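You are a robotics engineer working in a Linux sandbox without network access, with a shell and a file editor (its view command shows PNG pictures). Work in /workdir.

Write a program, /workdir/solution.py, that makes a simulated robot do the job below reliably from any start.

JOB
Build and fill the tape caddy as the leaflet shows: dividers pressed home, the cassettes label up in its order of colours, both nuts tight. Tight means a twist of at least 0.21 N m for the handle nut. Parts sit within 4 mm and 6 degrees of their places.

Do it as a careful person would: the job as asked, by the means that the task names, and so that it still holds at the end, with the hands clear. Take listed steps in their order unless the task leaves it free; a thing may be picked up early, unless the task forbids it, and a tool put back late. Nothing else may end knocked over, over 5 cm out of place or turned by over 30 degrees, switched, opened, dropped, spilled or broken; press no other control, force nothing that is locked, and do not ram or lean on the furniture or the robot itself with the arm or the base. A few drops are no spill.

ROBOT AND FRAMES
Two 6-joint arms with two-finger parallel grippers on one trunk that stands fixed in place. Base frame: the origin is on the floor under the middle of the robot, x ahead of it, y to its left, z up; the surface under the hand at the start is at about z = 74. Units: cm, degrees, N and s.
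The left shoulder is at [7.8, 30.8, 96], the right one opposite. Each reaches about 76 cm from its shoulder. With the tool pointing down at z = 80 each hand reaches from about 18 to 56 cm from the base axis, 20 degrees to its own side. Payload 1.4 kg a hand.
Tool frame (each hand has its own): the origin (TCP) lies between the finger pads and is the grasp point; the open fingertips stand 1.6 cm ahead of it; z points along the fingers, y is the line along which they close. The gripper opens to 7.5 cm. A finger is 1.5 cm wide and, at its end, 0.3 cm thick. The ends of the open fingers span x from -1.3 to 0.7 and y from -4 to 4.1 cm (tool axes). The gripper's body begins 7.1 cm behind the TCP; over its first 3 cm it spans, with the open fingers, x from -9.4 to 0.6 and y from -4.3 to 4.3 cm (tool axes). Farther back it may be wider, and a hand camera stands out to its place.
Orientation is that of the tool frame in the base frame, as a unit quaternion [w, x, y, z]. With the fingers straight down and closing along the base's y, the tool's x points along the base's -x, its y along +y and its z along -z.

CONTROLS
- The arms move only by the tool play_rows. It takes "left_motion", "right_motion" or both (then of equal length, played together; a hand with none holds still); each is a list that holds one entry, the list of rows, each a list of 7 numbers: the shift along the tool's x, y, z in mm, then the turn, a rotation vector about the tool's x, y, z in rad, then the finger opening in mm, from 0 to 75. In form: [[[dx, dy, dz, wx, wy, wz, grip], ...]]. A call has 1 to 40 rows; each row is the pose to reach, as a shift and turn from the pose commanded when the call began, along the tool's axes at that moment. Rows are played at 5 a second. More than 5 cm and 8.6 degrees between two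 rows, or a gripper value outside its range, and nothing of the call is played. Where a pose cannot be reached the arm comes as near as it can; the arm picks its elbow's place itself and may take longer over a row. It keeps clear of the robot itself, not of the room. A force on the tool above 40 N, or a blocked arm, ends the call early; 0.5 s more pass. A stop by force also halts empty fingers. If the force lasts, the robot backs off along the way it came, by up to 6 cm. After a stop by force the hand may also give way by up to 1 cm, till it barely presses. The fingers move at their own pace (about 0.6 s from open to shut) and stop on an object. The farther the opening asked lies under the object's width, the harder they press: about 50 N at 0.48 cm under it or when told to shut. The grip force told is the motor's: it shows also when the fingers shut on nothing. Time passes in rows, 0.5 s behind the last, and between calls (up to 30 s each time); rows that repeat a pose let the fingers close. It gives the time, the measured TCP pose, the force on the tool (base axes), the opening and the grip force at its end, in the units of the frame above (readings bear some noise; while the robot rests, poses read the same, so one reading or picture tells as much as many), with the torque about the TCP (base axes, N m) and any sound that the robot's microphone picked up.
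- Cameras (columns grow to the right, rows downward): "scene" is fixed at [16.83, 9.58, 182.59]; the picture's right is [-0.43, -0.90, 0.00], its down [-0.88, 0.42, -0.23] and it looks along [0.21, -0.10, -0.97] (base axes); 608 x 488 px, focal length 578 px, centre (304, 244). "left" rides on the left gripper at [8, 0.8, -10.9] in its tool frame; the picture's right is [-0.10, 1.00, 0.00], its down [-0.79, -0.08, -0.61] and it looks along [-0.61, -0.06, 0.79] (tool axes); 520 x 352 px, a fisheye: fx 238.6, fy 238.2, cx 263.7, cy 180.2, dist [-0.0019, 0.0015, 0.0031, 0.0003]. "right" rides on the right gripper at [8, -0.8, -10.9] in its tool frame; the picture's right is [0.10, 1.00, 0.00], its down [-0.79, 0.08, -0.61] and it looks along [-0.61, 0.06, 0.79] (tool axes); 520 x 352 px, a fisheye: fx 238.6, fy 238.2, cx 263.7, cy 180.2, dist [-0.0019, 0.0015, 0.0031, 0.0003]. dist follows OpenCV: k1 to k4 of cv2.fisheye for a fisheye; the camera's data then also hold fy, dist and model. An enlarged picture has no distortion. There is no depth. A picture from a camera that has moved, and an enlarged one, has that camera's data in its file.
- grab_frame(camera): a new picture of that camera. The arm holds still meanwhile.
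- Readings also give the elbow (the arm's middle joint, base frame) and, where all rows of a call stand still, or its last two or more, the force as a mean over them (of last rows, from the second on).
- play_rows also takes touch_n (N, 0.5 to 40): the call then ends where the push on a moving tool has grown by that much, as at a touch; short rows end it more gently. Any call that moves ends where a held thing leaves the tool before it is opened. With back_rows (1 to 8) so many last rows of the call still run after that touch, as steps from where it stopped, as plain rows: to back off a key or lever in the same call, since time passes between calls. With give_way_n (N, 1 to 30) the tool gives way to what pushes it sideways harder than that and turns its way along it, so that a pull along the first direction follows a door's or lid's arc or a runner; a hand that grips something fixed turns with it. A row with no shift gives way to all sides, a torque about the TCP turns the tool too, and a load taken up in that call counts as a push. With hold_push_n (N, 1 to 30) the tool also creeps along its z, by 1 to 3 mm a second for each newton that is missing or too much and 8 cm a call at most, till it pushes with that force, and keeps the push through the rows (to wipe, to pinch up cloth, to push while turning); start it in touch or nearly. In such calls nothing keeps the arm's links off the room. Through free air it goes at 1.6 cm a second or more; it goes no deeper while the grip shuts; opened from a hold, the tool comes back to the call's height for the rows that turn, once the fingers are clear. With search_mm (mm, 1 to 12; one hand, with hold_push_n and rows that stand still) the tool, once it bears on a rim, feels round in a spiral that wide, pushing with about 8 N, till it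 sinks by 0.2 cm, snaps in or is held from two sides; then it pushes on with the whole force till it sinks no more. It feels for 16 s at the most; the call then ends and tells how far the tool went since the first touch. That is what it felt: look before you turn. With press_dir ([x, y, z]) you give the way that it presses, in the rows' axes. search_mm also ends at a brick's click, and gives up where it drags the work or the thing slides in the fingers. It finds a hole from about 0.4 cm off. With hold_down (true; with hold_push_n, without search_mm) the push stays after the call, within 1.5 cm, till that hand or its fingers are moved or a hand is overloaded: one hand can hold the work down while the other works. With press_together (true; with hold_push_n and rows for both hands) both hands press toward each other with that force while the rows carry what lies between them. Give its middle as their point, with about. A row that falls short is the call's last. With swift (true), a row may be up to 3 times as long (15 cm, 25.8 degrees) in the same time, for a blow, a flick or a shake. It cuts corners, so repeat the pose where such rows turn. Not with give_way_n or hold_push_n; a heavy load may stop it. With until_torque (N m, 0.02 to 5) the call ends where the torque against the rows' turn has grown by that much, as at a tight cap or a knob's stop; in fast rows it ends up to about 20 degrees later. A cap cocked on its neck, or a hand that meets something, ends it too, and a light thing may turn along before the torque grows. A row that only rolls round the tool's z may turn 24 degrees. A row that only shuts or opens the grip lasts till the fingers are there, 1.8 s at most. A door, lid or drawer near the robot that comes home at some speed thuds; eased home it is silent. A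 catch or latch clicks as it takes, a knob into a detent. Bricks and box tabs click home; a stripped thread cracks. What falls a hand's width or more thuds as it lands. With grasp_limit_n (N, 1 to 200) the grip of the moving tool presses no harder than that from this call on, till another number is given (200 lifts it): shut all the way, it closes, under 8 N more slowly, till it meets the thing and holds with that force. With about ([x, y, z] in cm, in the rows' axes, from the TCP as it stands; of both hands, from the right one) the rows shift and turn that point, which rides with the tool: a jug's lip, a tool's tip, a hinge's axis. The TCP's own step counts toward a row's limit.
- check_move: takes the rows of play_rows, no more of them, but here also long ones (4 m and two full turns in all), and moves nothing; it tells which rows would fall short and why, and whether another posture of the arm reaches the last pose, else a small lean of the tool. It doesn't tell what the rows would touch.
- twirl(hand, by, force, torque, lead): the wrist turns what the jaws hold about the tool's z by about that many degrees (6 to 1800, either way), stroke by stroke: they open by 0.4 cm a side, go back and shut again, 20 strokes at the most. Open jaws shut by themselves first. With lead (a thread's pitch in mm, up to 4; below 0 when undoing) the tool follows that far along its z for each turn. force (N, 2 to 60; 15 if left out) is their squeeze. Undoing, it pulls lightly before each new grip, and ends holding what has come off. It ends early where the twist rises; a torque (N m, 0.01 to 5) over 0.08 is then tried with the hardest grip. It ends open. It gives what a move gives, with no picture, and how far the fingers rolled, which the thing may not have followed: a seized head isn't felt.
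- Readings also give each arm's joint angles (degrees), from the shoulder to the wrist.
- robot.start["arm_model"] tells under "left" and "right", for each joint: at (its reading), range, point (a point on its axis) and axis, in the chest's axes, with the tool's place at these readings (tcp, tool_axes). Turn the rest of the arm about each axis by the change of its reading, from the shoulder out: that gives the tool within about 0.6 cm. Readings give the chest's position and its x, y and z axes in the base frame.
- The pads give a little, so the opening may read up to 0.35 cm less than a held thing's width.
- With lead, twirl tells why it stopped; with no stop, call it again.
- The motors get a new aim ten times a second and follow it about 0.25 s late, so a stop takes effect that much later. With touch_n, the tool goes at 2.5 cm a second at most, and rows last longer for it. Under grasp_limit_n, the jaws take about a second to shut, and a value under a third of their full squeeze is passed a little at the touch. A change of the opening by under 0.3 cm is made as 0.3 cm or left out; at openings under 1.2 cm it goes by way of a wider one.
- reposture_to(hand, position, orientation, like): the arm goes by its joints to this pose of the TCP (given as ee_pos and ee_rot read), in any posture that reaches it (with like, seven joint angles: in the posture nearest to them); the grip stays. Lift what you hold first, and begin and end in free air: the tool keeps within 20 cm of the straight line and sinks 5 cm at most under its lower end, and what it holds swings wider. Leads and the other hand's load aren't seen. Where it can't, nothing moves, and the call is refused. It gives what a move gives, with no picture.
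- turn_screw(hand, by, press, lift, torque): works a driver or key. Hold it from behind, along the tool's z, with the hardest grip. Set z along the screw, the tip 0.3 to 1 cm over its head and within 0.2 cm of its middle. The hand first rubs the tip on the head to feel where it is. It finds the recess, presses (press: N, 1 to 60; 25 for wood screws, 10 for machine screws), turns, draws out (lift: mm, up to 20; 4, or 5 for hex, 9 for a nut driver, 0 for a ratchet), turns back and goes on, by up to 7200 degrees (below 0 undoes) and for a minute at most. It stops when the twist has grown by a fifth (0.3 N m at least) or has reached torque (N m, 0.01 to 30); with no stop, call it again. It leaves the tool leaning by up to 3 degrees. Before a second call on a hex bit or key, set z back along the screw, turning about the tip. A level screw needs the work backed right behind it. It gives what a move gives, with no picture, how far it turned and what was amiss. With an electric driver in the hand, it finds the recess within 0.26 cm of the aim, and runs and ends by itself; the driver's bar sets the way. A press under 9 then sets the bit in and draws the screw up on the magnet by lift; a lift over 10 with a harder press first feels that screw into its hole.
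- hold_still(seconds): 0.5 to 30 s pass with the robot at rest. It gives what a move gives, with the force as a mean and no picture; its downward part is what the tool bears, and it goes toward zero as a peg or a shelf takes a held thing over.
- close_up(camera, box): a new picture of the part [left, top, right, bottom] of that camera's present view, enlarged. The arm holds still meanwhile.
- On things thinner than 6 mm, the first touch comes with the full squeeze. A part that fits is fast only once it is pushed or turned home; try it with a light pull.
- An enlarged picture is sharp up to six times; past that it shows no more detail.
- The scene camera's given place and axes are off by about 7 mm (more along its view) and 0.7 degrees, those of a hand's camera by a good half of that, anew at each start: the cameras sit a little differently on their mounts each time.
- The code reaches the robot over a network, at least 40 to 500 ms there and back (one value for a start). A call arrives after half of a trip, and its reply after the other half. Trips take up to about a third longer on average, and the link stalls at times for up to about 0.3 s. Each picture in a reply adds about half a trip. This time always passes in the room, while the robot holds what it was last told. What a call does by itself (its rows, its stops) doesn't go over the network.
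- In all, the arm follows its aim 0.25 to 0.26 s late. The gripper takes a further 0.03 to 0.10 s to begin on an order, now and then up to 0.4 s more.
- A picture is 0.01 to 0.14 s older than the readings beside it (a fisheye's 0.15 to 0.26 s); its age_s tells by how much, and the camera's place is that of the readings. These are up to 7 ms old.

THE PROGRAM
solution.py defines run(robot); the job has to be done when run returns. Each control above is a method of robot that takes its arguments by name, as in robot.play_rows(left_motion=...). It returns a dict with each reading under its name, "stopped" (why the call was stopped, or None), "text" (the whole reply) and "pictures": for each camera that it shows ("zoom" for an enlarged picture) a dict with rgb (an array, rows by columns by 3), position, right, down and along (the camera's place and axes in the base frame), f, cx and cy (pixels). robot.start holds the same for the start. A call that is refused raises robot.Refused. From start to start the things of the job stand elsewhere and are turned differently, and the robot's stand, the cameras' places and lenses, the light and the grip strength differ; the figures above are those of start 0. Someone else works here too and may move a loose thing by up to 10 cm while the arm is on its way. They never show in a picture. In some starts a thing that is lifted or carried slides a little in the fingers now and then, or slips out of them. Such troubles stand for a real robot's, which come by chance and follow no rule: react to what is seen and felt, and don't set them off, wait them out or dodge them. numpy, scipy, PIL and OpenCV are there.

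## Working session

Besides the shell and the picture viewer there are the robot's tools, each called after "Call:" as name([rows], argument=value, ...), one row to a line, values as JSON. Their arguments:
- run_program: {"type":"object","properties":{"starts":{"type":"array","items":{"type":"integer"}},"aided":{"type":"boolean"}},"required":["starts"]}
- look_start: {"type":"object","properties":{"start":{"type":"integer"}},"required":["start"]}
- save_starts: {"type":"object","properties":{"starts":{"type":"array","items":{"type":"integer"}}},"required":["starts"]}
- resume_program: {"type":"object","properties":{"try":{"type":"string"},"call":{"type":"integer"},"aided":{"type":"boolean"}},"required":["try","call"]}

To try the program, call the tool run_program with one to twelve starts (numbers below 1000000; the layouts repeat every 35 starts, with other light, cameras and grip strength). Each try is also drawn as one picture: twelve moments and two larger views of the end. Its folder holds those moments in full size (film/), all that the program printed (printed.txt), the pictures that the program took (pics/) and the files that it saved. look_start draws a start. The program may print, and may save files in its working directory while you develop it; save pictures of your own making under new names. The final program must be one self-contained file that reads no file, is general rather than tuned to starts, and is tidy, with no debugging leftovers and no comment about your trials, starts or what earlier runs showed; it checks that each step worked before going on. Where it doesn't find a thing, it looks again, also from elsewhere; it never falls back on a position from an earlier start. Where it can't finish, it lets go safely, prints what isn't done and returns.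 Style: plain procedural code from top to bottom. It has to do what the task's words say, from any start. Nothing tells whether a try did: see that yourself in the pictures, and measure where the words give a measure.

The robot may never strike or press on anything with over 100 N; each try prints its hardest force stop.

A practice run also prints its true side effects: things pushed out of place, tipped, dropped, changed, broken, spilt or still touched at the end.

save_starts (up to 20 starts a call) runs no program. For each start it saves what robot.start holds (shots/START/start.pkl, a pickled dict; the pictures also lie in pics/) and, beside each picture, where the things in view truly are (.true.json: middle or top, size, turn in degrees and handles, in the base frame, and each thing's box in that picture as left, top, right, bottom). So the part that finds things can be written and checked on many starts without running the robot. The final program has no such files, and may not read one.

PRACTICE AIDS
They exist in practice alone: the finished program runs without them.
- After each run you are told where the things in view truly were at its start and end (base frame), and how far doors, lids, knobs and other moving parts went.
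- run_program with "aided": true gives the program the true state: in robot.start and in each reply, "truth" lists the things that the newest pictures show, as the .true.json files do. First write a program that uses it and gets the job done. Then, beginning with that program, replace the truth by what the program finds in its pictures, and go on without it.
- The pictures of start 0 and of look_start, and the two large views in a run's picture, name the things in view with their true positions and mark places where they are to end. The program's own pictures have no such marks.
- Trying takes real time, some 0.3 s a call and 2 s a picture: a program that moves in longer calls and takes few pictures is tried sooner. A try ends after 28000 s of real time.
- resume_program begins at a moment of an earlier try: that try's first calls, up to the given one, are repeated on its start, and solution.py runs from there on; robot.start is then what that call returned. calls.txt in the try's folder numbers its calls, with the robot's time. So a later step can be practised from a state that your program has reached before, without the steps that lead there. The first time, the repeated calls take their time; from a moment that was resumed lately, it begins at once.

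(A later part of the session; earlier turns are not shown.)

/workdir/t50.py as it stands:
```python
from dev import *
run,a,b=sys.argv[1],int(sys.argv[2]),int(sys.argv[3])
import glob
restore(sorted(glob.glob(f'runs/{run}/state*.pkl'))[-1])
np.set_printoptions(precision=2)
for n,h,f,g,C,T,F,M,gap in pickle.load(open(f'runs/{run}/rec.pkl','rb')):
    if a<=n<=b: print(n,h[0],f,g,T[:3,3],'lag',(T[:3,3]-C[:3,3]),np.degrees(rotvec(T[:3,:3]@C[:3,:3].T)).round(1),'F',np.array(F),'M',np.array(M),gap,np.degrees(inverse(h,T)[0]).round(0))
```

View /workdir/runs/041_start115/film.png

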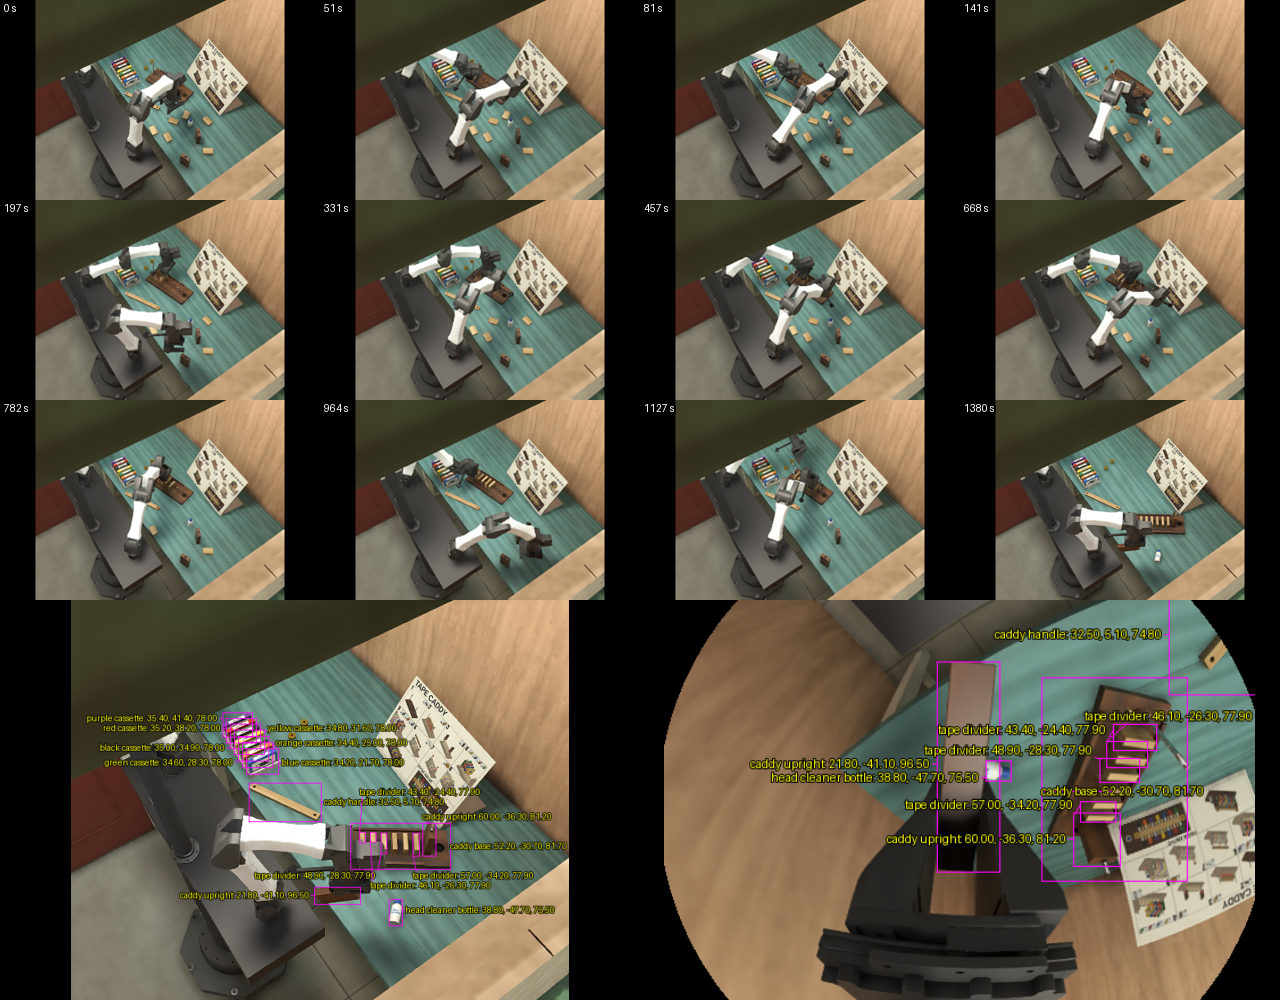

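```bash
cd /workdir && python t50.py 041_start115 880 903 | cut -c1-220; cat src/fit.py
```

```text
880 r nudge settle [48.8  17.99 96.23] lag [-0.04 -0.16 -0.27] [-0.9  0.4  0.4] F [-3.1 -3.3 -1.5] M [0.03 0.02 0.03] 1.94 [ 56.  52.  53.  18. 128.  18.]
881 r nudge settle [48.79 17.97 96.27] lag [-0.02 -0.14 -0.32] [-0.8  0.5  0.6] F [ 0.4  1.4 -0.3] M [-0.01  0.03  0.03] 1.94 [ 56.  52.  53.  18. 128.  18.]
882 r nudge settle [48.69 18.07 96.32] lag [-0.1  -0.01 -0.33] [-0.7  0.6  0.9] F [ 0.7  0.7 -0.9] M [0.   0.02 0.03] 1.94 [ 57.  52.  54.  18. 128.  18.]
883 r nudge settle [48.74 17.91 96.25] lag [-0.11 -0.06 -0.43] [-0.6  0.6  0.5] F [ 0.8  0.6 -0.8] M [0.   0.05 0.  ] 1.94 [ 57.  52.  54.  18. 128.  18.]
884 r sink lower [48.75 17.98 96.1 ] lag [-0.11 -0.   -0.3 ] [-0.4  0.6  0.4] F [0.2 2.9 1.1] M [-0.04  0.1   0.  ] 1.94 [ 57.  52.  54.  17. 128.  18.]
885 r sink lower [48.85 17.86 96.03] lag [-0.01 -0.1  -0.09] [-0.4  0.2 -0.1] F [-0.3  1.7  2.5] M [-0.08  0.15  0.  ] 1.94 [ 57.  52.  54.  17. 129.  18.]
886 r sink lower [48.83 17.86 95.95] lag [ 0.01 -0.14  0.11] [-0.5 -0.3 -0.1] F [-2.7  0.   4.2] M [-0.09  0.2   0.02] 1.94 [ 57.  52.  55.  16. 129.  17.]
887 r push bear_down [48.75 17.9  95.66] lag [0.76 0.78 2.17] [ 3.5 -3.4 -0.9] F [-4.3 -3.   6.4] M [ 0.01 -0.02  0.01] 1.94 [ 57.  52.  55.  16. 129.  17.]
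888 r push bear_down [47.99 17.73 92.73] lag [0.95 1.49 1.6 ] [ 5.6 -2.6 -0.1] F [ 0.8  0.8 -0.2] M [ 0.25 -0.29  0.03] 1.94 [ 56.  53.  56.  18. 126.  18.]
889 r relax bear_down [48.08 17.84 92.82] lag [0.09 0.11 0.08] [ 0.2  0.  -0.1] F [-1.9 -2.4 -3.3] M [ 0.12 -0.37  0.01] 1.94 [ 56.  54.  55.  19. 126.  19.]
890 r relax bear_down [48.09 17.88 92.81] lag [ 0.01  0.04 -0.02] [-0.1 -0.  -0.1] F [-2.4 -2.8 -1.6] M [ 0.11 -0.27  0.01] 1.94 [ 56.  54.  54.  19. 126.  19.]
891 r relax bear_down [48.13 17.82 92.79] lag [ 0.04 -0.06 -0.03] [-0.1 -0.  -0.2] F [-2.4 -3.7 -0.9] M [ 0.06 -0.22 -0.01] 1.94 [ 56.  54.  54.  19. 126.  19.]
892 r relax bear_down [48.14 17.78 92.8 ] lag [ 0.01 -0.04  0.  ] [ 0.  -0.1 -0. ] F [-1.7  1.2  2.2] M [ 0.01 -0.1   0.01] 1.94 [ 56.  54.  55.  19. 126.  19.]
893 r sink pass_gate [47.29 17.3  94.86] lag [-0.87 -0.51 -2.09] [-1.2  3.9  0.3] F [-0.5 -2.  -7.9] M [ 0.35  0.08 -0.06] 1.94 [ 56.  54.  46.  31. 124.  21.]
897 r rise fit [46.34 17.03 96.23] lag [-1.  -0.3 -1.8] [-0.7  3.9  0.1] F [ 2.5  2.8 -5.4] M [ 0.3  0.1 -0.1] 1.94 [ 56.  57.  36.  43. 122.  23.]
900 l go <genexpr> [29.8  46.46 96.2 ] lag [ 0.12 -0.07  0.11] [-0.4 -0.2  0. ] F [-1.16 -0.92 -0.63] M [-0.02 -0.02 -0.01] 7.48 [-35.  12.  95.  71.  90.   0.]
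902 r go park [ 21.61 -40.92  99.5 ] lag [ 0.21 -0.13  0.01] [-0.4 -0.2 -0.2] F [ 0.3 -1.8 -0.2] M [0. 0. 0.] 1.94 [-35. -16. 114.  74.  90.   0.]
903 l go reach [49.08  9.48 97.89] lag [0.02 0.11 0.16] [ 0.5 -0.3 -0.2] F [-2.9  0.6 -0.6] M [ 0.01 -0.02 -0.01] 7.48 [16. 32. 69. 56. 73. 44.]


# ---------------------------------------------------------------- fitting a part to the base

def lower_corners(name):
    corners = corners_of(name)
    return corners[np.argsort(corners[:, 2])[:4]]


def doubt(name):
    """The standard error, sideways, of a held part's lower corners against the base."""
    T, _, cov = relative("base", name)
    J = [T[:2, :3] @ np.c_[np.eye(3), -np.cross(np.eye(3), p)] for p in apply(inv(where(name)), lower_corners(name))]
    return max(np.linalg.eigvalsh(j @ cov @ j.T).max() for j in J) ** 0.5


def tool_for(name, seat, height=0.0):
    """The tool's pose that holds a part so high over its seat."""
    return up(height) @ where("base") @ seat @ inv(VALUE[name])


def height_over(name, seat):
    return relative("base", name)[0][2, 3] - seat[2, 3] + bent(PARENT[name])


def watch(name, seat):
    """Bring the free hand's camera to where it sees a held part from the side. Tells whether it got there."""
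    hand, points = PARENT[name], corners_of(name)
    own = unit((points.mean(0) - where(hand + " camera")[:3, 3]) * [1, 1, 0])
    ARM[hand]["claims"] = [solve_exactly(hand, tool_for(name, seat, h)) for h in (0, 3)]
    ARM[other(hand)]["grip"] = 75.0
    q = find_view(other(hand), points, (20, 34), lambda sight: 3 * (sight @ own) ** 2, [name], (15, 60))
    there = q is not None and go(other(hand), q)
    ARM[hand]["claims"] = []
    return there


def sight_in(name, seat, cameras):
    """Measure where a part stands against the base. Tells whether the base is still in its place."""
    beside = [n for n in riders("base") if kind_of(n) == "divider" and 1 < abs(VALUE[n][0, 3] - seat[0, 3]) < 4]
    for camera in cameras:
        points = np.vstack([corners_of(name), lower_corners(name) - 2.0 * UP])
        if look(camera, ["base"], points, 200 if camera in HANDS else 90)["base"] is False and not in_place("base"):
            return False
        look(camera, ["base", *beside, name], points, 20 if camera in HANDS else 40)
        log("sighted", camera, "doubt %.3f" % doubt(name), offset(seat, relative("base", name)[0]) * [1, 1, 1, 57, 57, 57])
    return True


def bear_down(hand, point, forces, depth):
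    """Push a point of the tool straight down, harder and harder, till something snaps or gives way by depth.
    Tells whether it did either."""
    top, rest, snaps = apply(where(hand), point)[2] + bent(hand), ARM[hand]["joints"], ROOM["snaps"]
    for force in forces:
        reply = push(hand, rest, point, force)
        sunk = top - apply(where(hand), point)[2] - bent(hand)
        done = ROOM["snaps"] > snaps or sunk > depth
        log("push", force, sunk, ARM[hand]["force"], reply.get("heard"))
        if done or reply["stopped"] or ARM[hand]["force"][2] > 31:
            break
    relax(hand)
    return done


def press_top(hand, name, most):
    """Press on the middle of a part's top with the shut fingertips, which hover over it."""
    set_grip(hand, 0, grasp_limit_n=20)
    R = where(hand)[:3, :3]
    tip = np.array([-np.clip(4 * R[2, 0], -0.55, 0.55), 0, 1.6])
    top = where(name)[:3, 3] * [1, 1, 0] + corners_of(name)[:, 2].max() * UP
    T = pose(R, top - R @ tip)
    if workable(hand, T, PICK_PATH[:1], name, 0.0):
        nudge(hand, up(0.7) @ T)
        settle(hand, up(0.7) @ T, tip[None], 0.1)
        free = feel(hand)
        for _ in range(8):
            sink(hand, 0.25, 0.2, T)
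            if touching(hand, free):
                bear_down(hand, tip, range(6, most, 4), 1.2)
                break
        rise(hand, 2.5)
    set_grip(hand, 4)


def astray(pic, name, seat):
    """Match a part in its seat and as if caught on what it has to pass. Gives the best match's share of edges and
    how far that lies from the seat, as a share of what is allowed, or None if the picture can't tell."""
    caught = [(RAIL / 2, 0.083), (RAIL / 2, -0.083)] if kind_of(name) == "cassette" else [(1.1, 0)]
    fits = []
    for z, lean in caught + [(0, 0)]:
        set_block(name, up(z) @ seat @ pose(rot([lean, 0, 0]), 0 * UP), variances([0.1, 0.25, 0.2], [2, 2, 1]), "base")
        fit = fit_thing(pic, name)
        miss = offset(seat, moved(VALUE[name], fit["change"])) / [0.4, 0.55, 0.35, 3.2 * DEG, 5.5 * DEG, 5.5 * DEG]
        fits.append((fit["share"] - 0.03 * (z > 0), np.abs(miss).max()))
    log("inspected", name, pic["camera"], np.array(fits).ravel(), fit["count"], miss)
    if vanished(pic, name) or fit["count"] > 27 and max(fits)[0] < 0.4:
        return 0.0, np.inf
    if fit["count"] < 12 or max(fits)[0] < 0.55:
        return None
    set_block(name, seat, variances([0.08, 0.1, 0.05], [0.5, 2, 1]), "base")
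    track(pic, name)
    keep(pic, [name])
    return max(fits)


def inspect(name, seat, hand):
    """Look from the side whether a part sits on its seat. If it doesn't, it counts as loose again."""
    sights, good, bad, length = [], 0, 0, where(name)[:3, np.argmax(SIZE[kind_of(name)][:2])]
    for camera, distances in ((hand, (16, 28)), (other(hand), (18, 34)), (hand, (22, 36)), (other(hand), (24, 40))):
        if abs(good - bad) < 2 and take_view(camera, corners_of(name), distances, hidden=[name], slopes=(25, 55),
                                             liking=lambda sight: unlike(sights)(sight) + 5 * (sight @ length) ** 2):
            sights.append(sight_line(camera, where(name)[:3, 3]))
            if look(camera, ["base"], corners_of(name), 200)["base"] is False and not in_place("base"):
                relocate("base")
                continue
            seen = astray(snapshot(camera, corners_of(name), 20), name, seat)
            if seen:
                good += (seen[1] < 1) * (2 if seen[0] > 0.85 and seen[1] < 0.6 else 1)
                bad += seen[1] >= 1
    if bad > good:
        attach(name, None)
        loosen(name, variances(0.3, 4))
    return bad <= good


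def finish(name, seat, snaps):
    """Press a divider home, let go of the part and check it. Tells whether it sits as it should."""
    hand, kind = PARENT[name], THING[name]["kind"]
    if kind == "divider" and ROOM["snaps"] == snaps:
        bear_down(hand, VALUE[name][:3, 3], range(8, 32, 4), 0.7)
    play_left = variances([0.08, 0.08, 0.2], [1, 1, 30 if kind in ROUND else 0.8])
    let_go(name, "base", seat, play_left / 12 if ROOM["snaps"] > snaps else play_left)
    for _ in range(3):
        if kind == "divider" and ROOM["snaps"] == snaps and sight_in(name, seat, [hand]):
            press_top(hand, name, 48)
    log("FITTED", name, ROOM["snaps"] - snaps, offset(seat, VALUE[name]) * [10, 10, 10, 57, 57, 57])
    return kind == "nut" or kind == "divider" and ROOM["snaps"] > snaps or inspect(name, seat, hand)


def line_up(name, seat, height, off, tolerance):
    """Hold a part so high over its seat and so far off its line."""
    hand, T = PARENT[name], shift(off) @ tool_for(name, seat, height)
    if holding(name):
        settle(hand, T, apply(inv(where(hand)), lower_corners(name)), tolerance)


def lower(name, seat, gate, floor, off):
    """Lower a held part past the height of a gate, at first so far off its line, till it is down to the floor
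    or something stops it or pushes it aside. Tells whether it got all the way."""
    hand, kind = PARENT[name], THING[name]["kind"]
    free, leeway = feel(hand), 0.27 if kind == "cassette" and not floor else 0.45
    for _ in range(36):
        height, aside = height_over(name, seat), offset(seat, relative("base", name)[0])[:2]
        if not holding(name) or height < floor - 0.12:
            break
        if height > 0.3 and np.linalg.norm(aside) > leeway + np.linalg.norm(off):
            log("ASIDE", aside)
            return False
        if touching(hand, free):
            if height < 0.4 or kind == "cassette" or not bear_down(hand, VALUE[name][:3, 3], (5, 10), 0.3):
                break
            continue
        guided = height < gate - 0.5
        depth = np.clip(height - max(floor, 1.5), 0.3, 1.3) if guided else 0.28
        sink(hand, depth, 0.3, shift(off * (not guided)) @ tool_for(name, seat))
        log("sink", lag(hand), ARM[hand]["force"], offset(seat, relative("base", name)[0]) * [10, 10, 10, 57, 57, 57])
    return holding(name) and height_over(name, seat) < floor + dict(cassette=0.25, nut=0.3).get(kind, 0.45)


def pass_gate(name, seat, gate, floor, ways):
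    """Bring a held part down past the height at which it could catch on something; where it does, measure again
    and try a little to each side, in two ways. Tells whether it got down to the floor."""
    hand, (a, b) = PARENT[name], 0.15 * np.array(ways)
    for attempt, off in enumerate([0 * a, 0 * a, a, -a, 0 * a, b, -b]):
        if not holding(name) or lag(hand) > 1 and height_over(name, seat) > gate + 1.3:
            return False
        if not off.any():
            if not sight_in(name, seat, [hand, "scene"]):
                return False
            unsure = attempt or doubt(name) > 0.03 or leap(THING[name]["gripped"], VALUE[name]) > 0.5
            if unsure and watch(name, seat) and not sight_in(name, seat, [other(hand)]):
                return False
        if np.abs(offset(seat, relative("base", name)[0]) / [1.5, 1.5, np.inf, 0.2, 0.2, 0.4]).max() > 1:
            log("ASKEW")
            return False
        off = where("base")[:3, :2] @ off
        line_up(name, seat, gate + 0.35, off, 0.06)
        if lower(name, seat, gate, floor, off):
            return True
        if not holding(name) or height_over(name, seat) > gate + 1.3:
            return False
        log("BLOCKED", name, height_over(name, seat))
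        sink(hand, min(height_over(name, seat) - gate - 0.55, 0) - max(lag(hand), 0.2))
        loosen("base", slack("base", 0.05, 0.15))
        if holding(name):
            check_hold(name)
    return False


def fit(name, seat):
    """Lower a held part into its seat, given in the base's frame, and let go. Tells whether it went home."""
    hand, kind, snaps = PARENT[name], THING[name]["kind"], ROOM["snaps"]
    beside = kind == "cassette" and abs(seat[0, 3] - MIDDLE) > 2.5 * PITCH
    aside = where("base")[:3, 0] * np.sign(MIDDLE - seat[0, 3]) * beside
    q = solve_exactly(hand, shift(1.2 * aside) @ tool_for(name, seat, HOVER[kind]))
    there = approach(hand, q, [solve_exactly(hand, tool_for(name, seat))])
    if not (check_hold(name) and there and sight_in(name, seat, [hand])):
        return False
    path = fitting_path(kind, where("base") @ seat)
    if not workable(hand, tool_for(name, seat), path, name, opening_for(kind, THING[name]["width"])):
        log("not workable")
        return False
    line_up(name, seat, HOVER[kind], aside, 0.25)
    nudge(hand, shift(0.35 * aside) @ tool_for(name, seat, ENTRY[kind] + 0.55), 0.8)
    gates = [(ENTRY[kind], 0, [(0, 1), (1, 0)])]
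    if kind == "cassette":
        gates = [(ENTRY[kind], RAIL + 0.6, [(1, 0), (2, 0)]), (RAIL, 0, [(0, 1), (0, 2)])]
    if all(pass_gate(name, seat, *gate) for gate in gates):
        return finish(name, seat, snaps)
    rise(hand, max(HOVER[kind] - height_over(name, seat), 1.5))
    check_hold(name)
    return False


def orient(name):
    """Look at a part's end faces till it is known which one has the dowel holes or the label."""
    kind, sights = THING[name]["kind"], []
    for k in range(8):
        if name not in THING or THING[name].get("oriented") or ROOM["moved"]:
            break
        T = where(name)
        hand = nearer_hand(T[:3, 3]) if k % 4 < 3 else other(nearer_hand(T[:3, 3]))
        side = np.sign(T[2, 2] if abs(T[2, 2]) > 0.7 else (-1) ** k * T[:3, 2] @ (ARM[hand]["foot"] - T[:3, 3]))
        face = apply(T, [(0, s * y, side * SIZE[kind][2] / 2) for y in MARKED[kind] for s in (-1, 1)])
        if take_view(hand, face, (16, 32), hidden=[name], slopes=(20, 88),
                     liking=lambda s: 15 * np.maximum(0.68 + side * s @ T[:3, 2], 0) + 0.3 * unlike(sights)(s)):
            sights.append(sight_line(hand, T[:3, 3]))
            if check_things(hand, [name], border=90, neighbours=True) and not THING[name].get("oriented"):
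                check_things(hand, [name], border=15)
    return name in THING and "oriented" in THING[name] and not ROOM["moved"]
```

```bash
cd /workdir && cat src/move.py
```

```text
# ---------------------------------------------------------------- moving without touching

ROOM = {"clock": 0.0, "snaps": 0, "unsure": 0.0, "moved": set(), "outline": np.zeros((0, 2))}
LINK = {}


def other(hand):
    return HANDS[hand == "left"]


def blocks_of(name):
    return [(where(name) @ T, half) for T, half in THING[name]["blocks"]]


def obstacles(without=()):
    """Boxes to keep off: the robot's stand, the walls at the table's ends and all things not in a hand."""
    ends = ROOM["outline"][:, 1].min(initial=-55), ROOM["outline"][:, 1].max(initial=58)
    boxes = [(shift([4, 0, 85]), np.array([13.0, 50.0, 8.0]))]
    boxes += [(shift([6, y, 96]), np.full(3, 9.0)) for y in (-30, 30)]
    boxes += [(shift([40, y + 21 * np.sign(y), 100]), np.array([70.0, 20.0, 70.0])) for y in ends]
    if "leaflet" not in THING:
        boxes.append((shift([80, 0, TABLE]), np.array([20.0, 50.0, 28.0])))
    return boxes + [b for name in THING if name not in without and PARENT[name] not in HANDS for b in blocks_of(name)]


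def place_balls(T, balls):
    points = balls[:, :3] @ np.swapaxes(T[..., :3, :3], -1, -2) + T[..., None, :3, 3]
    return np.concatenate([points, np.broadcast_to(balls[:, 3:], points.shape[:-1] + (1,))], -1)


def box_gap(points, T, half):
    d = np.abs((points - T[:3, 3]) @ T[:3, :3]) - half
    return np.linalg.norm(np.maximum(d, 0), axis=-1) + np.minimum(d.max(-1), 0)


def clearance(balls, boxes, limit=3.0):
    """The least distance, up to limit, from balls (..., n, 4) to the table and the boxes."""
    flat = balls.reshape(-1, 4)
    x, y, low, wide = flat[:, 0], flat[:, 1], flat[:, 2] - flat[:, 3] - limit, flat[:, 3] + limit
    gap = np.minimum(low + limit - TABLE, limit)
    if len(flat):
        left, right = (flat[:, :2] - wide[:, None]).min(0), (flat[:, :2] + wide[:, None]).max(0)
        for T, half in boxes:
            reach, c = np.abs(T[:3, :3]) @ half, T[:3, 3]
            if (c[:2] + reach[:2] > left).all() and (c[:2] - reach[:2] < right).all():
                near = np.flatnonzero((low < c[2] + reach[2]) & (np.abs(y - c[1]) < reach[1] + wide))
                near = near[np.abs(x[near] - c[0]) < reach[0] + wide[near]]
                gap[near] = np.minimum(gap[near], box_gap(flat[near, :3], T, half) - flat[near, 3])
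    return gap.reshape(balls.shape[:-1]).min(-1)


def tool_at(hand, q):
    return foot_error(hand) @ forward(hand, q + VALUE[hand + " zero"])[0]


def carried_balls(hand):
    balls = hand_balls(hand, round(max(ARM[hand]["gap"], ARM[hand]["grip"] / 10), 1))
    held = ARM[hand]["held"]
    return balls if held is None else np.vstack([balls, place_balls(VALUE[held], part_balls(THING[held]["kind"]))])


def bulk(hand, q):
    """A whole arm as a few big balls, to keep the two arms apart."""
    side = 0.85 if hand == "left" else -0.85
    tool = [(0, 0, 0, 3.0), (-2, 3, -4, 4.0), (-2, -3, -4, 4.0), (-7, 3, -7, 4.0), (-7, -3, -7, 4.0),
            (-4.4, 0, -12, 4.5), (3, side, -12, 2.5), (8.6, side, -11.8, 2.5)]
    held = ARM[hand]["held"]
    if held is not None:
        tool += [(*p[:3], 1.0) for p in place_balls(VALUE[held], part_balls(THING[held]["kind"]))[::5]]
    return np.concatenate([place_balls(tool_at(hand, q), np.array(tool)), arm_balls(hand, q)], -2)


def arms_gap(mine, theirs):
    d = np.linalg.norm(mine[..., :, None, :3] - theirs[:, :3], axis=-1) - mine[..., :, None, 3] - theirs[:, 3]
    return d.min((-1, -2))


def posture_gaps(hand, q, boxes):
    """Three clearances of an arm with what it carries: from the boxes, from the other arm, and from the space in
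    which a thing could stand while its place is unknown."""
    balls = np.concatenate([place_balls(tool_at(hand, q), carried_balls(hand)), arm_balls(hand, q)[..., :-3, :]], -2)
    theirs = bulk(other(hand), np.array([ARM[other(hand)]["joints"], *ARM[other(hand)]["claims"]])).reshape(-1, 4)
    unsure = [(shift([60, 0, TABLE]), np.array([40.0, 80.0, ROOM["unsure"]]))] if ROOM["unsure"] else []
    return np.stack([clearance(balls, boxes), arms_gap(bulk(hand, q), theirs) - 2.5, clearance(balls, unsure)], -1)


def posture_gap(hand, q, boxes):
    return posture_gaps(hand, q, boxes).min(-1)


def travel(a, b):
    """About how far the gripper moves between two postures, in cm."""
    return np.linalg.norm((b - a) * [50, 50, 38, 25, 22, 12], axis=-1)


def between(a, b, step):
    n = int(travel(a, b) / step) + 1
    return a + np.outer(np.arange(1, n + 1) / n, b - a)


def higher(hand, q, height):
    """A posture higher up, its tool leaning further if the wrist's range asks for it."""
    T = tool_at(hand, q)
    out = unit((T[:3, 3] - ARM[hand]["foot"]) * [1, 1, 0])
    for lean in np.arange(0, 50, 8) * DEG:
        found, room = solve(hand, pose(rot(lean * np.cross(out, UP)) @ T[:3, :3], T[:3, 3] + height * UP))
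        if room > 1:
            return found
    return q + np.array([0, -height / 50, 0, 0, 0, 0])


def roomier(hand, q, boxes):
    """A posture near q from which the way up is freer."""
    steps = np.vstack([0 * UP, RANDOM.normal([0, 0, 0.5], 1.3, (40, 3))])
    near, room = solve(hand, shift(steps) @ tool_at(hand, q))
    gaps = posture_gap(hand, q + np.multiply.outer([0.15, 0.3, 0.5, 0.75, 1], near - q), boxes)
    usable = (room > 0.5) & (gaps.min(0) > gaps[0, 0] - 0.03)
    overhead = posture_gap(hand, solve(hand, up(np.array([[2.0], [5.0], [9.0]])) @ tool_at(hand, near))[0], boxes)
    worth = np.minimum(gaps[-1], overhead.min(0)) - 0.05 * np.linalg.norm(steps, axis=1)
    return near[np.argmax(np.where(usable, worth, -99))]


def awkward(hand, q):
    """Whether postures are near to where the arm flips: the wrist over the arm's foot, or the elbow straight."""
    heading = np.stack([np.cos(q[..., 0]), ARM[hand]["side"] * np.sin(q[..., 0])], -1)
    out = (arm_balls(hand, q)[..., 0, :2] - ARM[hand]["foot"][:2]) * heading
    return (out.sum(-1) < 7) | (q[..., 2] < ARM[hand]["bend"] + 3 * DEG)


def find_route(hand, goal):
    """Corner postures of a clear way to the goal posture, or None. The margin may shrink near both ends."""
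    start, boxes = ARM[hand]["joints"], obstacles()
    ends = posture_gaps(hand, np.array([start, goal]), boxes)[:, None] - 0.15
    low, high = ARM[hand]["range"].T + np.array([[0.05], [-0.05]])

    def clear(corners, margin):
        for step in (6.0, 1.0 if margin > 1 else 0.5):
            q = np.vstack([between(a, b, step) for a, b in zip(corners, corners[1:])])
            gone = travel(np.array([start, goal])[:, None], q)[..., None]
            need = np.maximum(ends + 0.12 * gone, np.minimum(ends + 0.28 * margin * gone, 0)).min(0)
            flips = awkward(hand, q) & (gone[0, :, 0] > 8)
            if flips.any() or (posture_gaps(hand, q, boxes) < np.minimum(need, margin)).any():
                return False
        return True

    for margin, sidestep in ((2.5, False), (1.2, False), (1.2, True), (0.6, False), (0.6, True), (0.25, True)):
        first, last = [roomier(hand, q, boxes) if sidestep else q for q in (start, goal)]
        lifts = [[higher(hand, q, height) for height in (0, 4, 9, 15, 22)] for q in (first, last)]
        middles = sorted(([a, b] for a in lifts[0] for b in lifts[1]),
                         key=lambda ab: travel(first, ab[0]) + travel(*ab) + travel(ab[1], last))
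        for _ in range(100):
            a, b = (lift[RANDOM.integers(5)] for lift in lifts)
            via = (a + b) / 2 + RANDOM.normal([0, -0.2, 0, 0, 0, 0], [0.25, 0.2, 0.3, 0.4, 0.4, 0.4])
            middles.append([a, np.clip(via, low, high), b])
        for middle in middles:
            if clear([start, first, *middle, last, goal], margin):
                return [start, first, *middle, last, goal]
    return None


def take_in(reply):
    for hand in HANDS:
        note_joints(hand, inverse(hand, read_pose(reply, hand))[0])
        ARM[hand]["gap"] = reply[hand + "_finger_gap"]
        ARM[hand]["force"] = np.array(reply.get(hand + "_mean force", reply[hand + "_force"]))
        ARM[hand]["leaning"] = any(hand in key and "leant" in key for key in reply)
        held = ARM[hand]["held"]
        if held and ARM[hand]["gap"] < THING[held]["width"] - 0.5:
            THING[held].setdefault("fell from", where(held))
    ROOM["clock"] = reply["clock"]
    ROOM["snaps"] += "snap" in str(reply.get("heard"))
    return reply


def holding(name):
    return name in THING and PARENT[name] in HANDS and "fell from" not in THING[name]


def cut_short(reply):
    return bool(reply["stopped"]) or any("reach" in key for key in reply)


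def allowed(hand, T):
    """Poses as they are, or else turned and shifted till the joints stay within their ranges."""
    low, high = ARM[hand]["range"].T + np.array([[0.5], [-0.5]]) * DEG
    low[2] = ARM[hand]["bend"] + 5 * DEG
    T = np.array(T)
    for keep_place in (True, True, False):
        q = inverse(hand, T)[0]
        beyond, within = ((q < low) | (q > high)).any(-1), forward(hand, np.clip(q, low, high))[0]
        T = np.where(beyond[..., None, None], pose(within[..., :3, :3], T[..., :3, 3]) if keep_place else within, T)
    return T


def anchor(hand, T):
    """Set the robot's own command to a known pose: rows count from it, and a call cut short leaves it unknown."""
    x, y, z, w = Rotation.from_matrix(T[:3, :3]).as_quat().tolist()
    ARM[hand].update(command=T, adrift=False)
    try:
        take_in(LINK["robot"].reposture_to(hand=hand, position=T[:3, 3].tolist(), orientation=[w, x, y, z],
                                           like=np.insert(np.degrees(inverse(hand, T)[0]), 2, 0).tolist()))
    except LINK["robot"].Refused:
        log("ADRIFT", hand)
        ARM[hand]["adrift"] = True


def play(hand, poses, **options):
    """Play commanded poses as rows, in as many calls as it takes. Gives the last reply."""
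    a, poses = ARM[hand], list(allowed(hand, poses))
    poses = [T for A, B in zip([a["command"]] + poses, poses) for T in line(A, B, 4.8, 8.2 * DEG)]
    while True:
        rows = []
        for T in poses[:40]:
            d = offset(a["command"], T)
            if np.linalg.norm(d[3:]) > 2.6:
                break
            rows.append([float(x) for x in (*(10 * d[:3]), *d[3:], a["grip"])])
        reply = take_in(LINK["robot"].play_rows(**{hand + "_motion": [rows]}, **options))
        a["command"], poses = poses[len(rows) - 1], poses[len(rows):]
        if cut_short(reply):
            anchor(hand, allowed(hand, read_pose(reply, hand)))
            anchor(other(hand), ARM[other(hand)]["command"])
        if cut_short(reply) or not poses:
            return reply


def rows_through(hand, postures, step):
    """Commanded poses along a fine chain of postures: at most step cm apart, and closer at both ends."""
    T = np.concatenate([ARM[hand]["command"][None], forward(hand, postures)[0]])
    d = inv(T[:-1]) @ T[1:]
    turn = np.arccos(np.clip((np.trace(d[:, :3, :3], axis1=1, axis2=2) - 1) / 2, -1, 1))
    length = np.r_[0, np.cumsum(np.maximum(np.linalg.norm(d[:, :3, 3], axis=1) / step, turn / (6.5 * DEG)))]
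    marks, at = [], 0.0
    while at < length[-1]:
        at += min(1.0, 0.3 + 0.6 * at, 0.25 + 0.4 * (length[-1] - at))
        marks.append(min(np.searchsorted(length, at), len(T) - 1))
    return list(T[marks]) + [T[-1]]


def trail(hand):
    """Where the tool stands as against its command."""
    return (forward(hand, ARM[hand]["joints"])[0] - ARM[hand]["command"])[:3, 3]


def go(hand, goal, short=0):
    """Move to a posture round whatever is in the way, or to so many cm short of it. Tells whether it got there."""
    a, corners = ARM[hand], find_route(hand, goal)
    if corners is None or a["held"] and not holding(a["held"]):
        log("NO ROUTE", hand)
        return False
    corners = [q for q, before in zip(corners[1:], corners) if travel(q, before) > 0.3][:-1] + [goal]
    chain = np.vstack([between(p, q, 0.25) for p, q in zip([inverse(hand, a["command"])[0]] + corners, corners)])
    chain = chain[:max(len(chain) - 4 * short, 0)]
    if len(chain) and cut_short(play(hand, rows_through(hand, chain, 3.0 if a["held"] else 4.2))):
        return False
    if a["adrift"] or np.linalg.norm(trail(hand)) > 0.9:
        log("ANCHOR", hand, trail(hand), a["force"])
        anchor(hand, a["command"])
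    a["unrest"] = a["unrest"][-30:] + [abs(a["force"][2])]
    return True


def line(A, B, step, turn=4 * DEG):
    d = offset(A, B)
    n = int(max(np.linalg.norm(d[:3]) / step, np.linalg.norm(d[3:]) / turn)) + 1
    return [moved(A, d * k / n) for k in range(1, n + 1)]


def reading_for(hand, T):
    return forward(hand, solve_exactly(hand, T))[0]


def set_grip(hand, cm, **options):
    ARM[hand]["grip"] = float(np.clip(10 * cm, 0, 75))
    return play(hand, [ARM[hand]["command"]] * 3, **options)


PARK = np.radians([-35, -16, 114, 74, 90, 0])


def park(hand):
    return travel(ARM[hand]["joints"], PARK) < 2 or go(hand, PARK)


def reach(hand, goal, also=(), short=0):
    """Go to a posture. The other arm first makes way if it is near that one or those that are to follow."""
    theirs = bulk(other(hand), ARM[other(hand)]["joints"])
    if arms_gap(bulk(hand, np.array([goal, *also])), theirs).min() < 5:
        park(other(hand))
    return go(hand, goal, short) or park(other(hand)) and go(hand, goal, short)


def nudge(hand, T, step=0.6, gain=1.0):
    """Move the true tool straight to T, keeping the lead that the command has over the arm."""
    goal = moved(ARM[hand]["command"], gain * offset(where(hand), T))
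    return play(hand, line(ARM[hand]["command"], goal, step) + [goal])


def follow(hand, poses):
    """Move the true tool through the poses, keeping the lead that the command has in each joint."""
    lead = inverse(hand, ARM[hand]["command"])[0] - ARM[hand]["joints"]
    poses = forward(hand, np.array([solve_exactly(hand, T) for T in poses]) + lead)[0]
    return play(hand, [*poses, poses[-1]])


def lag(hand):
    """How far the tool stands above its command; it grows with what the tool presses on."""
    return trail(hand)[2]


def rise(hand, height):
    """Lift the tool straight up, as far as the arm allows."""
    T = where(hand)
    heights = np.linspace(0, height, 12)
    room = solve(hand, shift(np.outer(heights, UP)) @ T)[1]
    top = heights[max(np.argmax(np.r_[room[1:], -1] < 0.5), 1)]
    start = ARM[hand]["command"]
    low, high = (reading_for(hand, shift(h * UP) @ T) for h in (min(top, 1.0), top))
    return play(hand, line(start, low, 0.5) + line(low, high, 1.2) + [high])
```

```bash
cd /workdir && cat src/job.py; cat src/devjob.py
```

```text
# ---------------------------------------------------------------- the job

PATIENCE = 7200.0


def refresh():
    """Check that all loose things still are where they were, and find those that aren't."""
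    if not any(ARM[hand]["held"] for hand in HANDS):
        check_table()
    for name in sorted(ROOM["moved"], key=lambda name: (name not in FIXTURES, name)):
        if name in FIXTURES:
            relocate(name)
        else:
            search([name])
    ROOM["moved"].clear()


def loose_parts():
    return [name for name in THING if PARENT[name] is None and name not in FIXTURES]


def caddy_space(height):
    """The box that the caddy fills once it is built up to this height, with a margin."""
    return where("base") @ shift([MIDDLE, 0, height / 2]), np.array([ROD + 2.0, 6.4, height / 2 + 0.8])


def set_aside(name, in_front=0.0):
    """Move a part, held or not, to a free place on the table, leaving so much room in front of the base.
    Tells whether that worked."""
    middle, half = caddy_space(ROD_TOP)
    spaces = [(middle, half), (shift(-in_front * AHEAD) @ middle, half)]
    for attempt in range(4):
        if name not in THING:
            return False
        if attempt == 2 and holding(name):
            rise(PARENT[name], 5)
        poses = table_poses(THING[name]["kind"], obstacles([name]) + spaces, 4 + 3 * attempt)
        steady = min([toll for _, toll, _, _ in poses], default=0) + 0.07 * (1 + attempt)
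        goals = [T for T, toll, _, _ in poses if toll < steady]
        path = list(up(0.3 * attempt * holding(name)) @ PICK_PATH)
        steps = plan_transfer(name, goals, path, spots=0, whim=0.25 * attempt) if goals else []
        log("ASIDE PLAN", name, [(s[0], float(s[3]), s[4][:3, 3].round(1).tolist()) for s in steps])
        if steps and (holding(name) or pick(name, *steps[0][:4])) and put(name, steps[0][4]):
            return True
        refresh()
    return False


def lay_down(hand):
    """Lower what a hand holds till it touches, and let go of it there."""
    name, free = ARM[hand]["held"], feel(hand)
    for _ in range(80):
        if holding(name) and not touching(hand, free):
            sink(hand, 0.5)
    if name:
        let_go(name, None, where(name), variances(1.0, 10))


def clear_way(name, x):
    """Set aside a loose part that keeps the hands from this part or from its seat, or else draw the part closer.
    Tells whether anything was moved."""
    ends = np.array([where(name)[:3, 3], apply(where("base"), [x, 0, PLATE])])
    near = sorted((n for n in loose_parts() if n != name), key=lambda n: box_gap(ends, *blocks_of(n)[0]).min())
    for group in [[n] for n in near[:4]] + [near[:3], near]:
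        if plan_fitting(name, x, without=group) and any(set_aside(n) for n in group):
            return True
    return name in THING and not can_pick(name, obstacles([name])) and hook(name)


def draw_base(limit=np.inf):
    """Draw the base closer, a few cm at a time and keeping it square, while the hands hardly reach its high seats
    or it stands farther ahead than the limit."""
    def cost(T):
        return strain(T) + 8 * max(T[0, 3] - limit, 0) + (T[0, 0] / 0.07) ** 2

    for _ in range(12):
        T, fixed = where("base"), obstacles(["base", *riders("base"), *loose_parts()])
        if not strain(T) and T[0, 3] < limit + 0.5:
            break
        pulls = [(x, across, along) for x in RODS for across in (0, 2.5, 4.5) for along in (0, 3, -3)]
        gain, pull = max([(cost(T) - cost(base_motion(*pull) @ T), pull) for pull in pulls
                          if stays_clear("base", base_motion(*pull), fixed)], default=(0, None))
        if gain < 1:
            break
        ahead = [name for name in loose_parts() if not stays_clear("base", base_motion(*pull), blocks_of(name))]
        if not (any(set_aside(name, 8) for name in ahead) if ahead else drag_base(*pull)) and not ROOM["moved"]:
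            break
        refresh()


def make_room(names, height):
    """Move those of the parts away that the caddy would shut in once it is built up to this height."""
    for name in names:
        for attempt in range(7):
            if name not in loose_parts() or can_pick(name, obstacles([name]) + [caddy_space(height)]):
                break
            log("SHUT IN", name)
            if can_pick(name, obstacles([name])) and set_aside(name):
                break
            if not hook(name) and not ROOM["moved"] and attempt:
                x, y, _ = where(name)[:3, 3] - where("base")[:3, 3]
                if not (0 < x < 17 and abs(y) < 20) or PARENT.get("handle") == "base":
                    break
                draw_base(where("base")[0, 3] - 4)
            refresh()


def install(name, x, insist):
    """Bring a part to its seat at x along the base, with as many regrasps as it takes, and if it is a nut,
    tighten it. Tells whether that is done."""
    setbacks = misfits = 0
    while setbacks < 10 and ROOM["clock"] < PATIENCE:
        refresh()
        if name not in THING and not search([name]):
            return False
        if PARENT[name] != "base":
            if THING[name]["kind"] in MARKED and not orient(name):
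                setbacks += 1 if ROOM["moved"] else 4
                continue
            steps = plan_fitting(name, x, whim=0.25 * setbacks)
            log("PLAN", name, 0.0, [(s[0], float(s[3]), s[4][:3, 3].round(1).tolist()) for s in steps])
            if not steps:
                if not (set_aside(name) if holding(name) else insist and clear_way(name, x)):
                    return False
                setbacks += 1
                continue
            seat = inv(where("base")) @ steps[-1][4]
            if not holding(name) and not pick(name, *steps[0][:4]):
                log("SETBACK pick")
                setbacks += 1
                continue
            if len(steps) > 1:
                setbacks += 0.3 if put(name, steps[0][4]) else 1
                continue
            if not fit(name, seat):
                log("SETBACK fit")
                setbacks, misfits = setbacks + 1, misfits + (not ROOM["moved"])
                if misfits == 2 and holding(name) and set_aside(name):
                    THING[name].pop("oriented", None)
                misfits %= 2
                continue
        if name not in NUTS or tighten(name, 0.1 * setbacks):
            return True
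        setbacks += 1
    return False


def do_step(names, seats):
    """Fit like parts to their seats, each to one that is near it. Gives the names of those left over."""
    tries, seats = {name: [] for name in names}, list(seats)

    def trouble(name, x):
        miss = np.sum((relative("base", name)[0][:2, 3] - [x, 0]) ** 2) if name in THING else 1e4
        return 1e6 * miss if name in riders("base") else miss + 1e4 * tries[name].count(x)

    while tries:
        names = list(tries)
        cost = np.array([[trouble(name, x) for x in seats] for name in names])
        failures, _, name, x = min((len(tries[names[i]]), cost[i, k], names[i], seats[k])
                                   for i, k in zip(*linear_sum_assignment(cost)))
        if failures == 3:
            break
        if install(name, x, failures > 0):
            del tries[name]
            seats.remove(x)
            log("DONE", name)
        else:
            log("FAILED", name)
            tries[name].append(x)
            if holding(name) and not set_aside(name) and holding(name):
                lay_down(PARENT[name])
        checkpoint()
    return list(tries)


def steps_for(order):
    """The leaflet's steps: the parts, their seats along the base and the height that the caddy then has."""
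    return [(DIVIDERS, SEATS_AT["divider"], PLATE + 3.8), (UPRIGHTS, RODS, PLATE + 10.5),
            *[([colour], [x], PLATE + 10.5) for colour, x in zip(order, SEATS_AT["cassette"])],
            (["handle"], [MIDDLE], PLATE + 12.1), (NUTS, RODS, ROD_TOP), (["bottle"], [RECESS], ROD_TOP)]


def clear_hands():
    """Put down whatever is still in a hand and take both arms out of the way."""
    for hand in HANDS:
        with suppress(LINK["robot"].Refused, LookupError):
            if holding(ARM[hand]["held"]):
                set_aside(ARM[hand]["held"])
        with suppress(LINK["robot"].Refused):
            lay_down(hand)
    for hand in HANDS * 2:
        with suppress(LINK["robot"].Refused):
            park(hand)


def run(robot):
    LINK["robot"] = robot
    start_filter(robot.start)
    undone = DIVIDERS + UPRIGHTS + list(COLOURS) + ["handle"] + NUTS + ["bottle"]
    try:
        order = survey()
        for names, seats, height in steps_for(order) if order else []:
            if "handle" in undone:
                draw_base()
            make_room([name for name in undone if name not in names], height)
            left = do_step(names, seats)
            undone = [name for name in undone if name in left or name not in names]
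            if left:
                break
    except (robot.Refused, LookupError) as trouble:
        print("Stopped early:", trouble)
    clear_hands()
    print("Not done: " + ", ".join(undone) if undone else "The caddy is built and filled.")

def rest_of_job():
    undone = DIVIDERS + UPRIGHTS + list(COLOURS) + ["handle"] + NUTS + ["bottle"]
    for names,seats,height in steps_for(ROOM['order']):
        done=[n for n in names if PARENT.get(n)=='base' and n in THING and not (n in NUTS and VALUE[n][2,3]>14.95)]
        seats=[x for x in seats if not any(abs(VALUE[n][0,3]-x)<1 for n in done)]
        todo=[n for n in names if n not in done]
        if todo and PARENT.get('handle')!='base': draw_base()
        if todo: make_room([name for name in undone if name not in names], height)
        if EARLY: break
        left=do_step(todo,seats)
        undone = [name for name in undone if name in left or name not in names]
        if left: log('LEFT',left); print('LEFT',left); break
    clear_hands()
    checkpoint('end')
def run(robot):
    dev_begin(robot)
    try:
        if RESUME: restore(RESUME); take_in(robot.start) if 'left_ee_pos' in robot.start else 0
        else:
            start_filter(robot.start); ROOM['order']=survey()
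            log('ORDER',ROOM['order'],'missing',[n for n in LOOSE if n not in THING]); checkpoint()
        if ROOM['order']: rest_of_job()
    except Exception: log('CRASH',traceback.format_exc()); print('CRASH'); checkpoint('crash')
RESUME=None
EARLY=False
```

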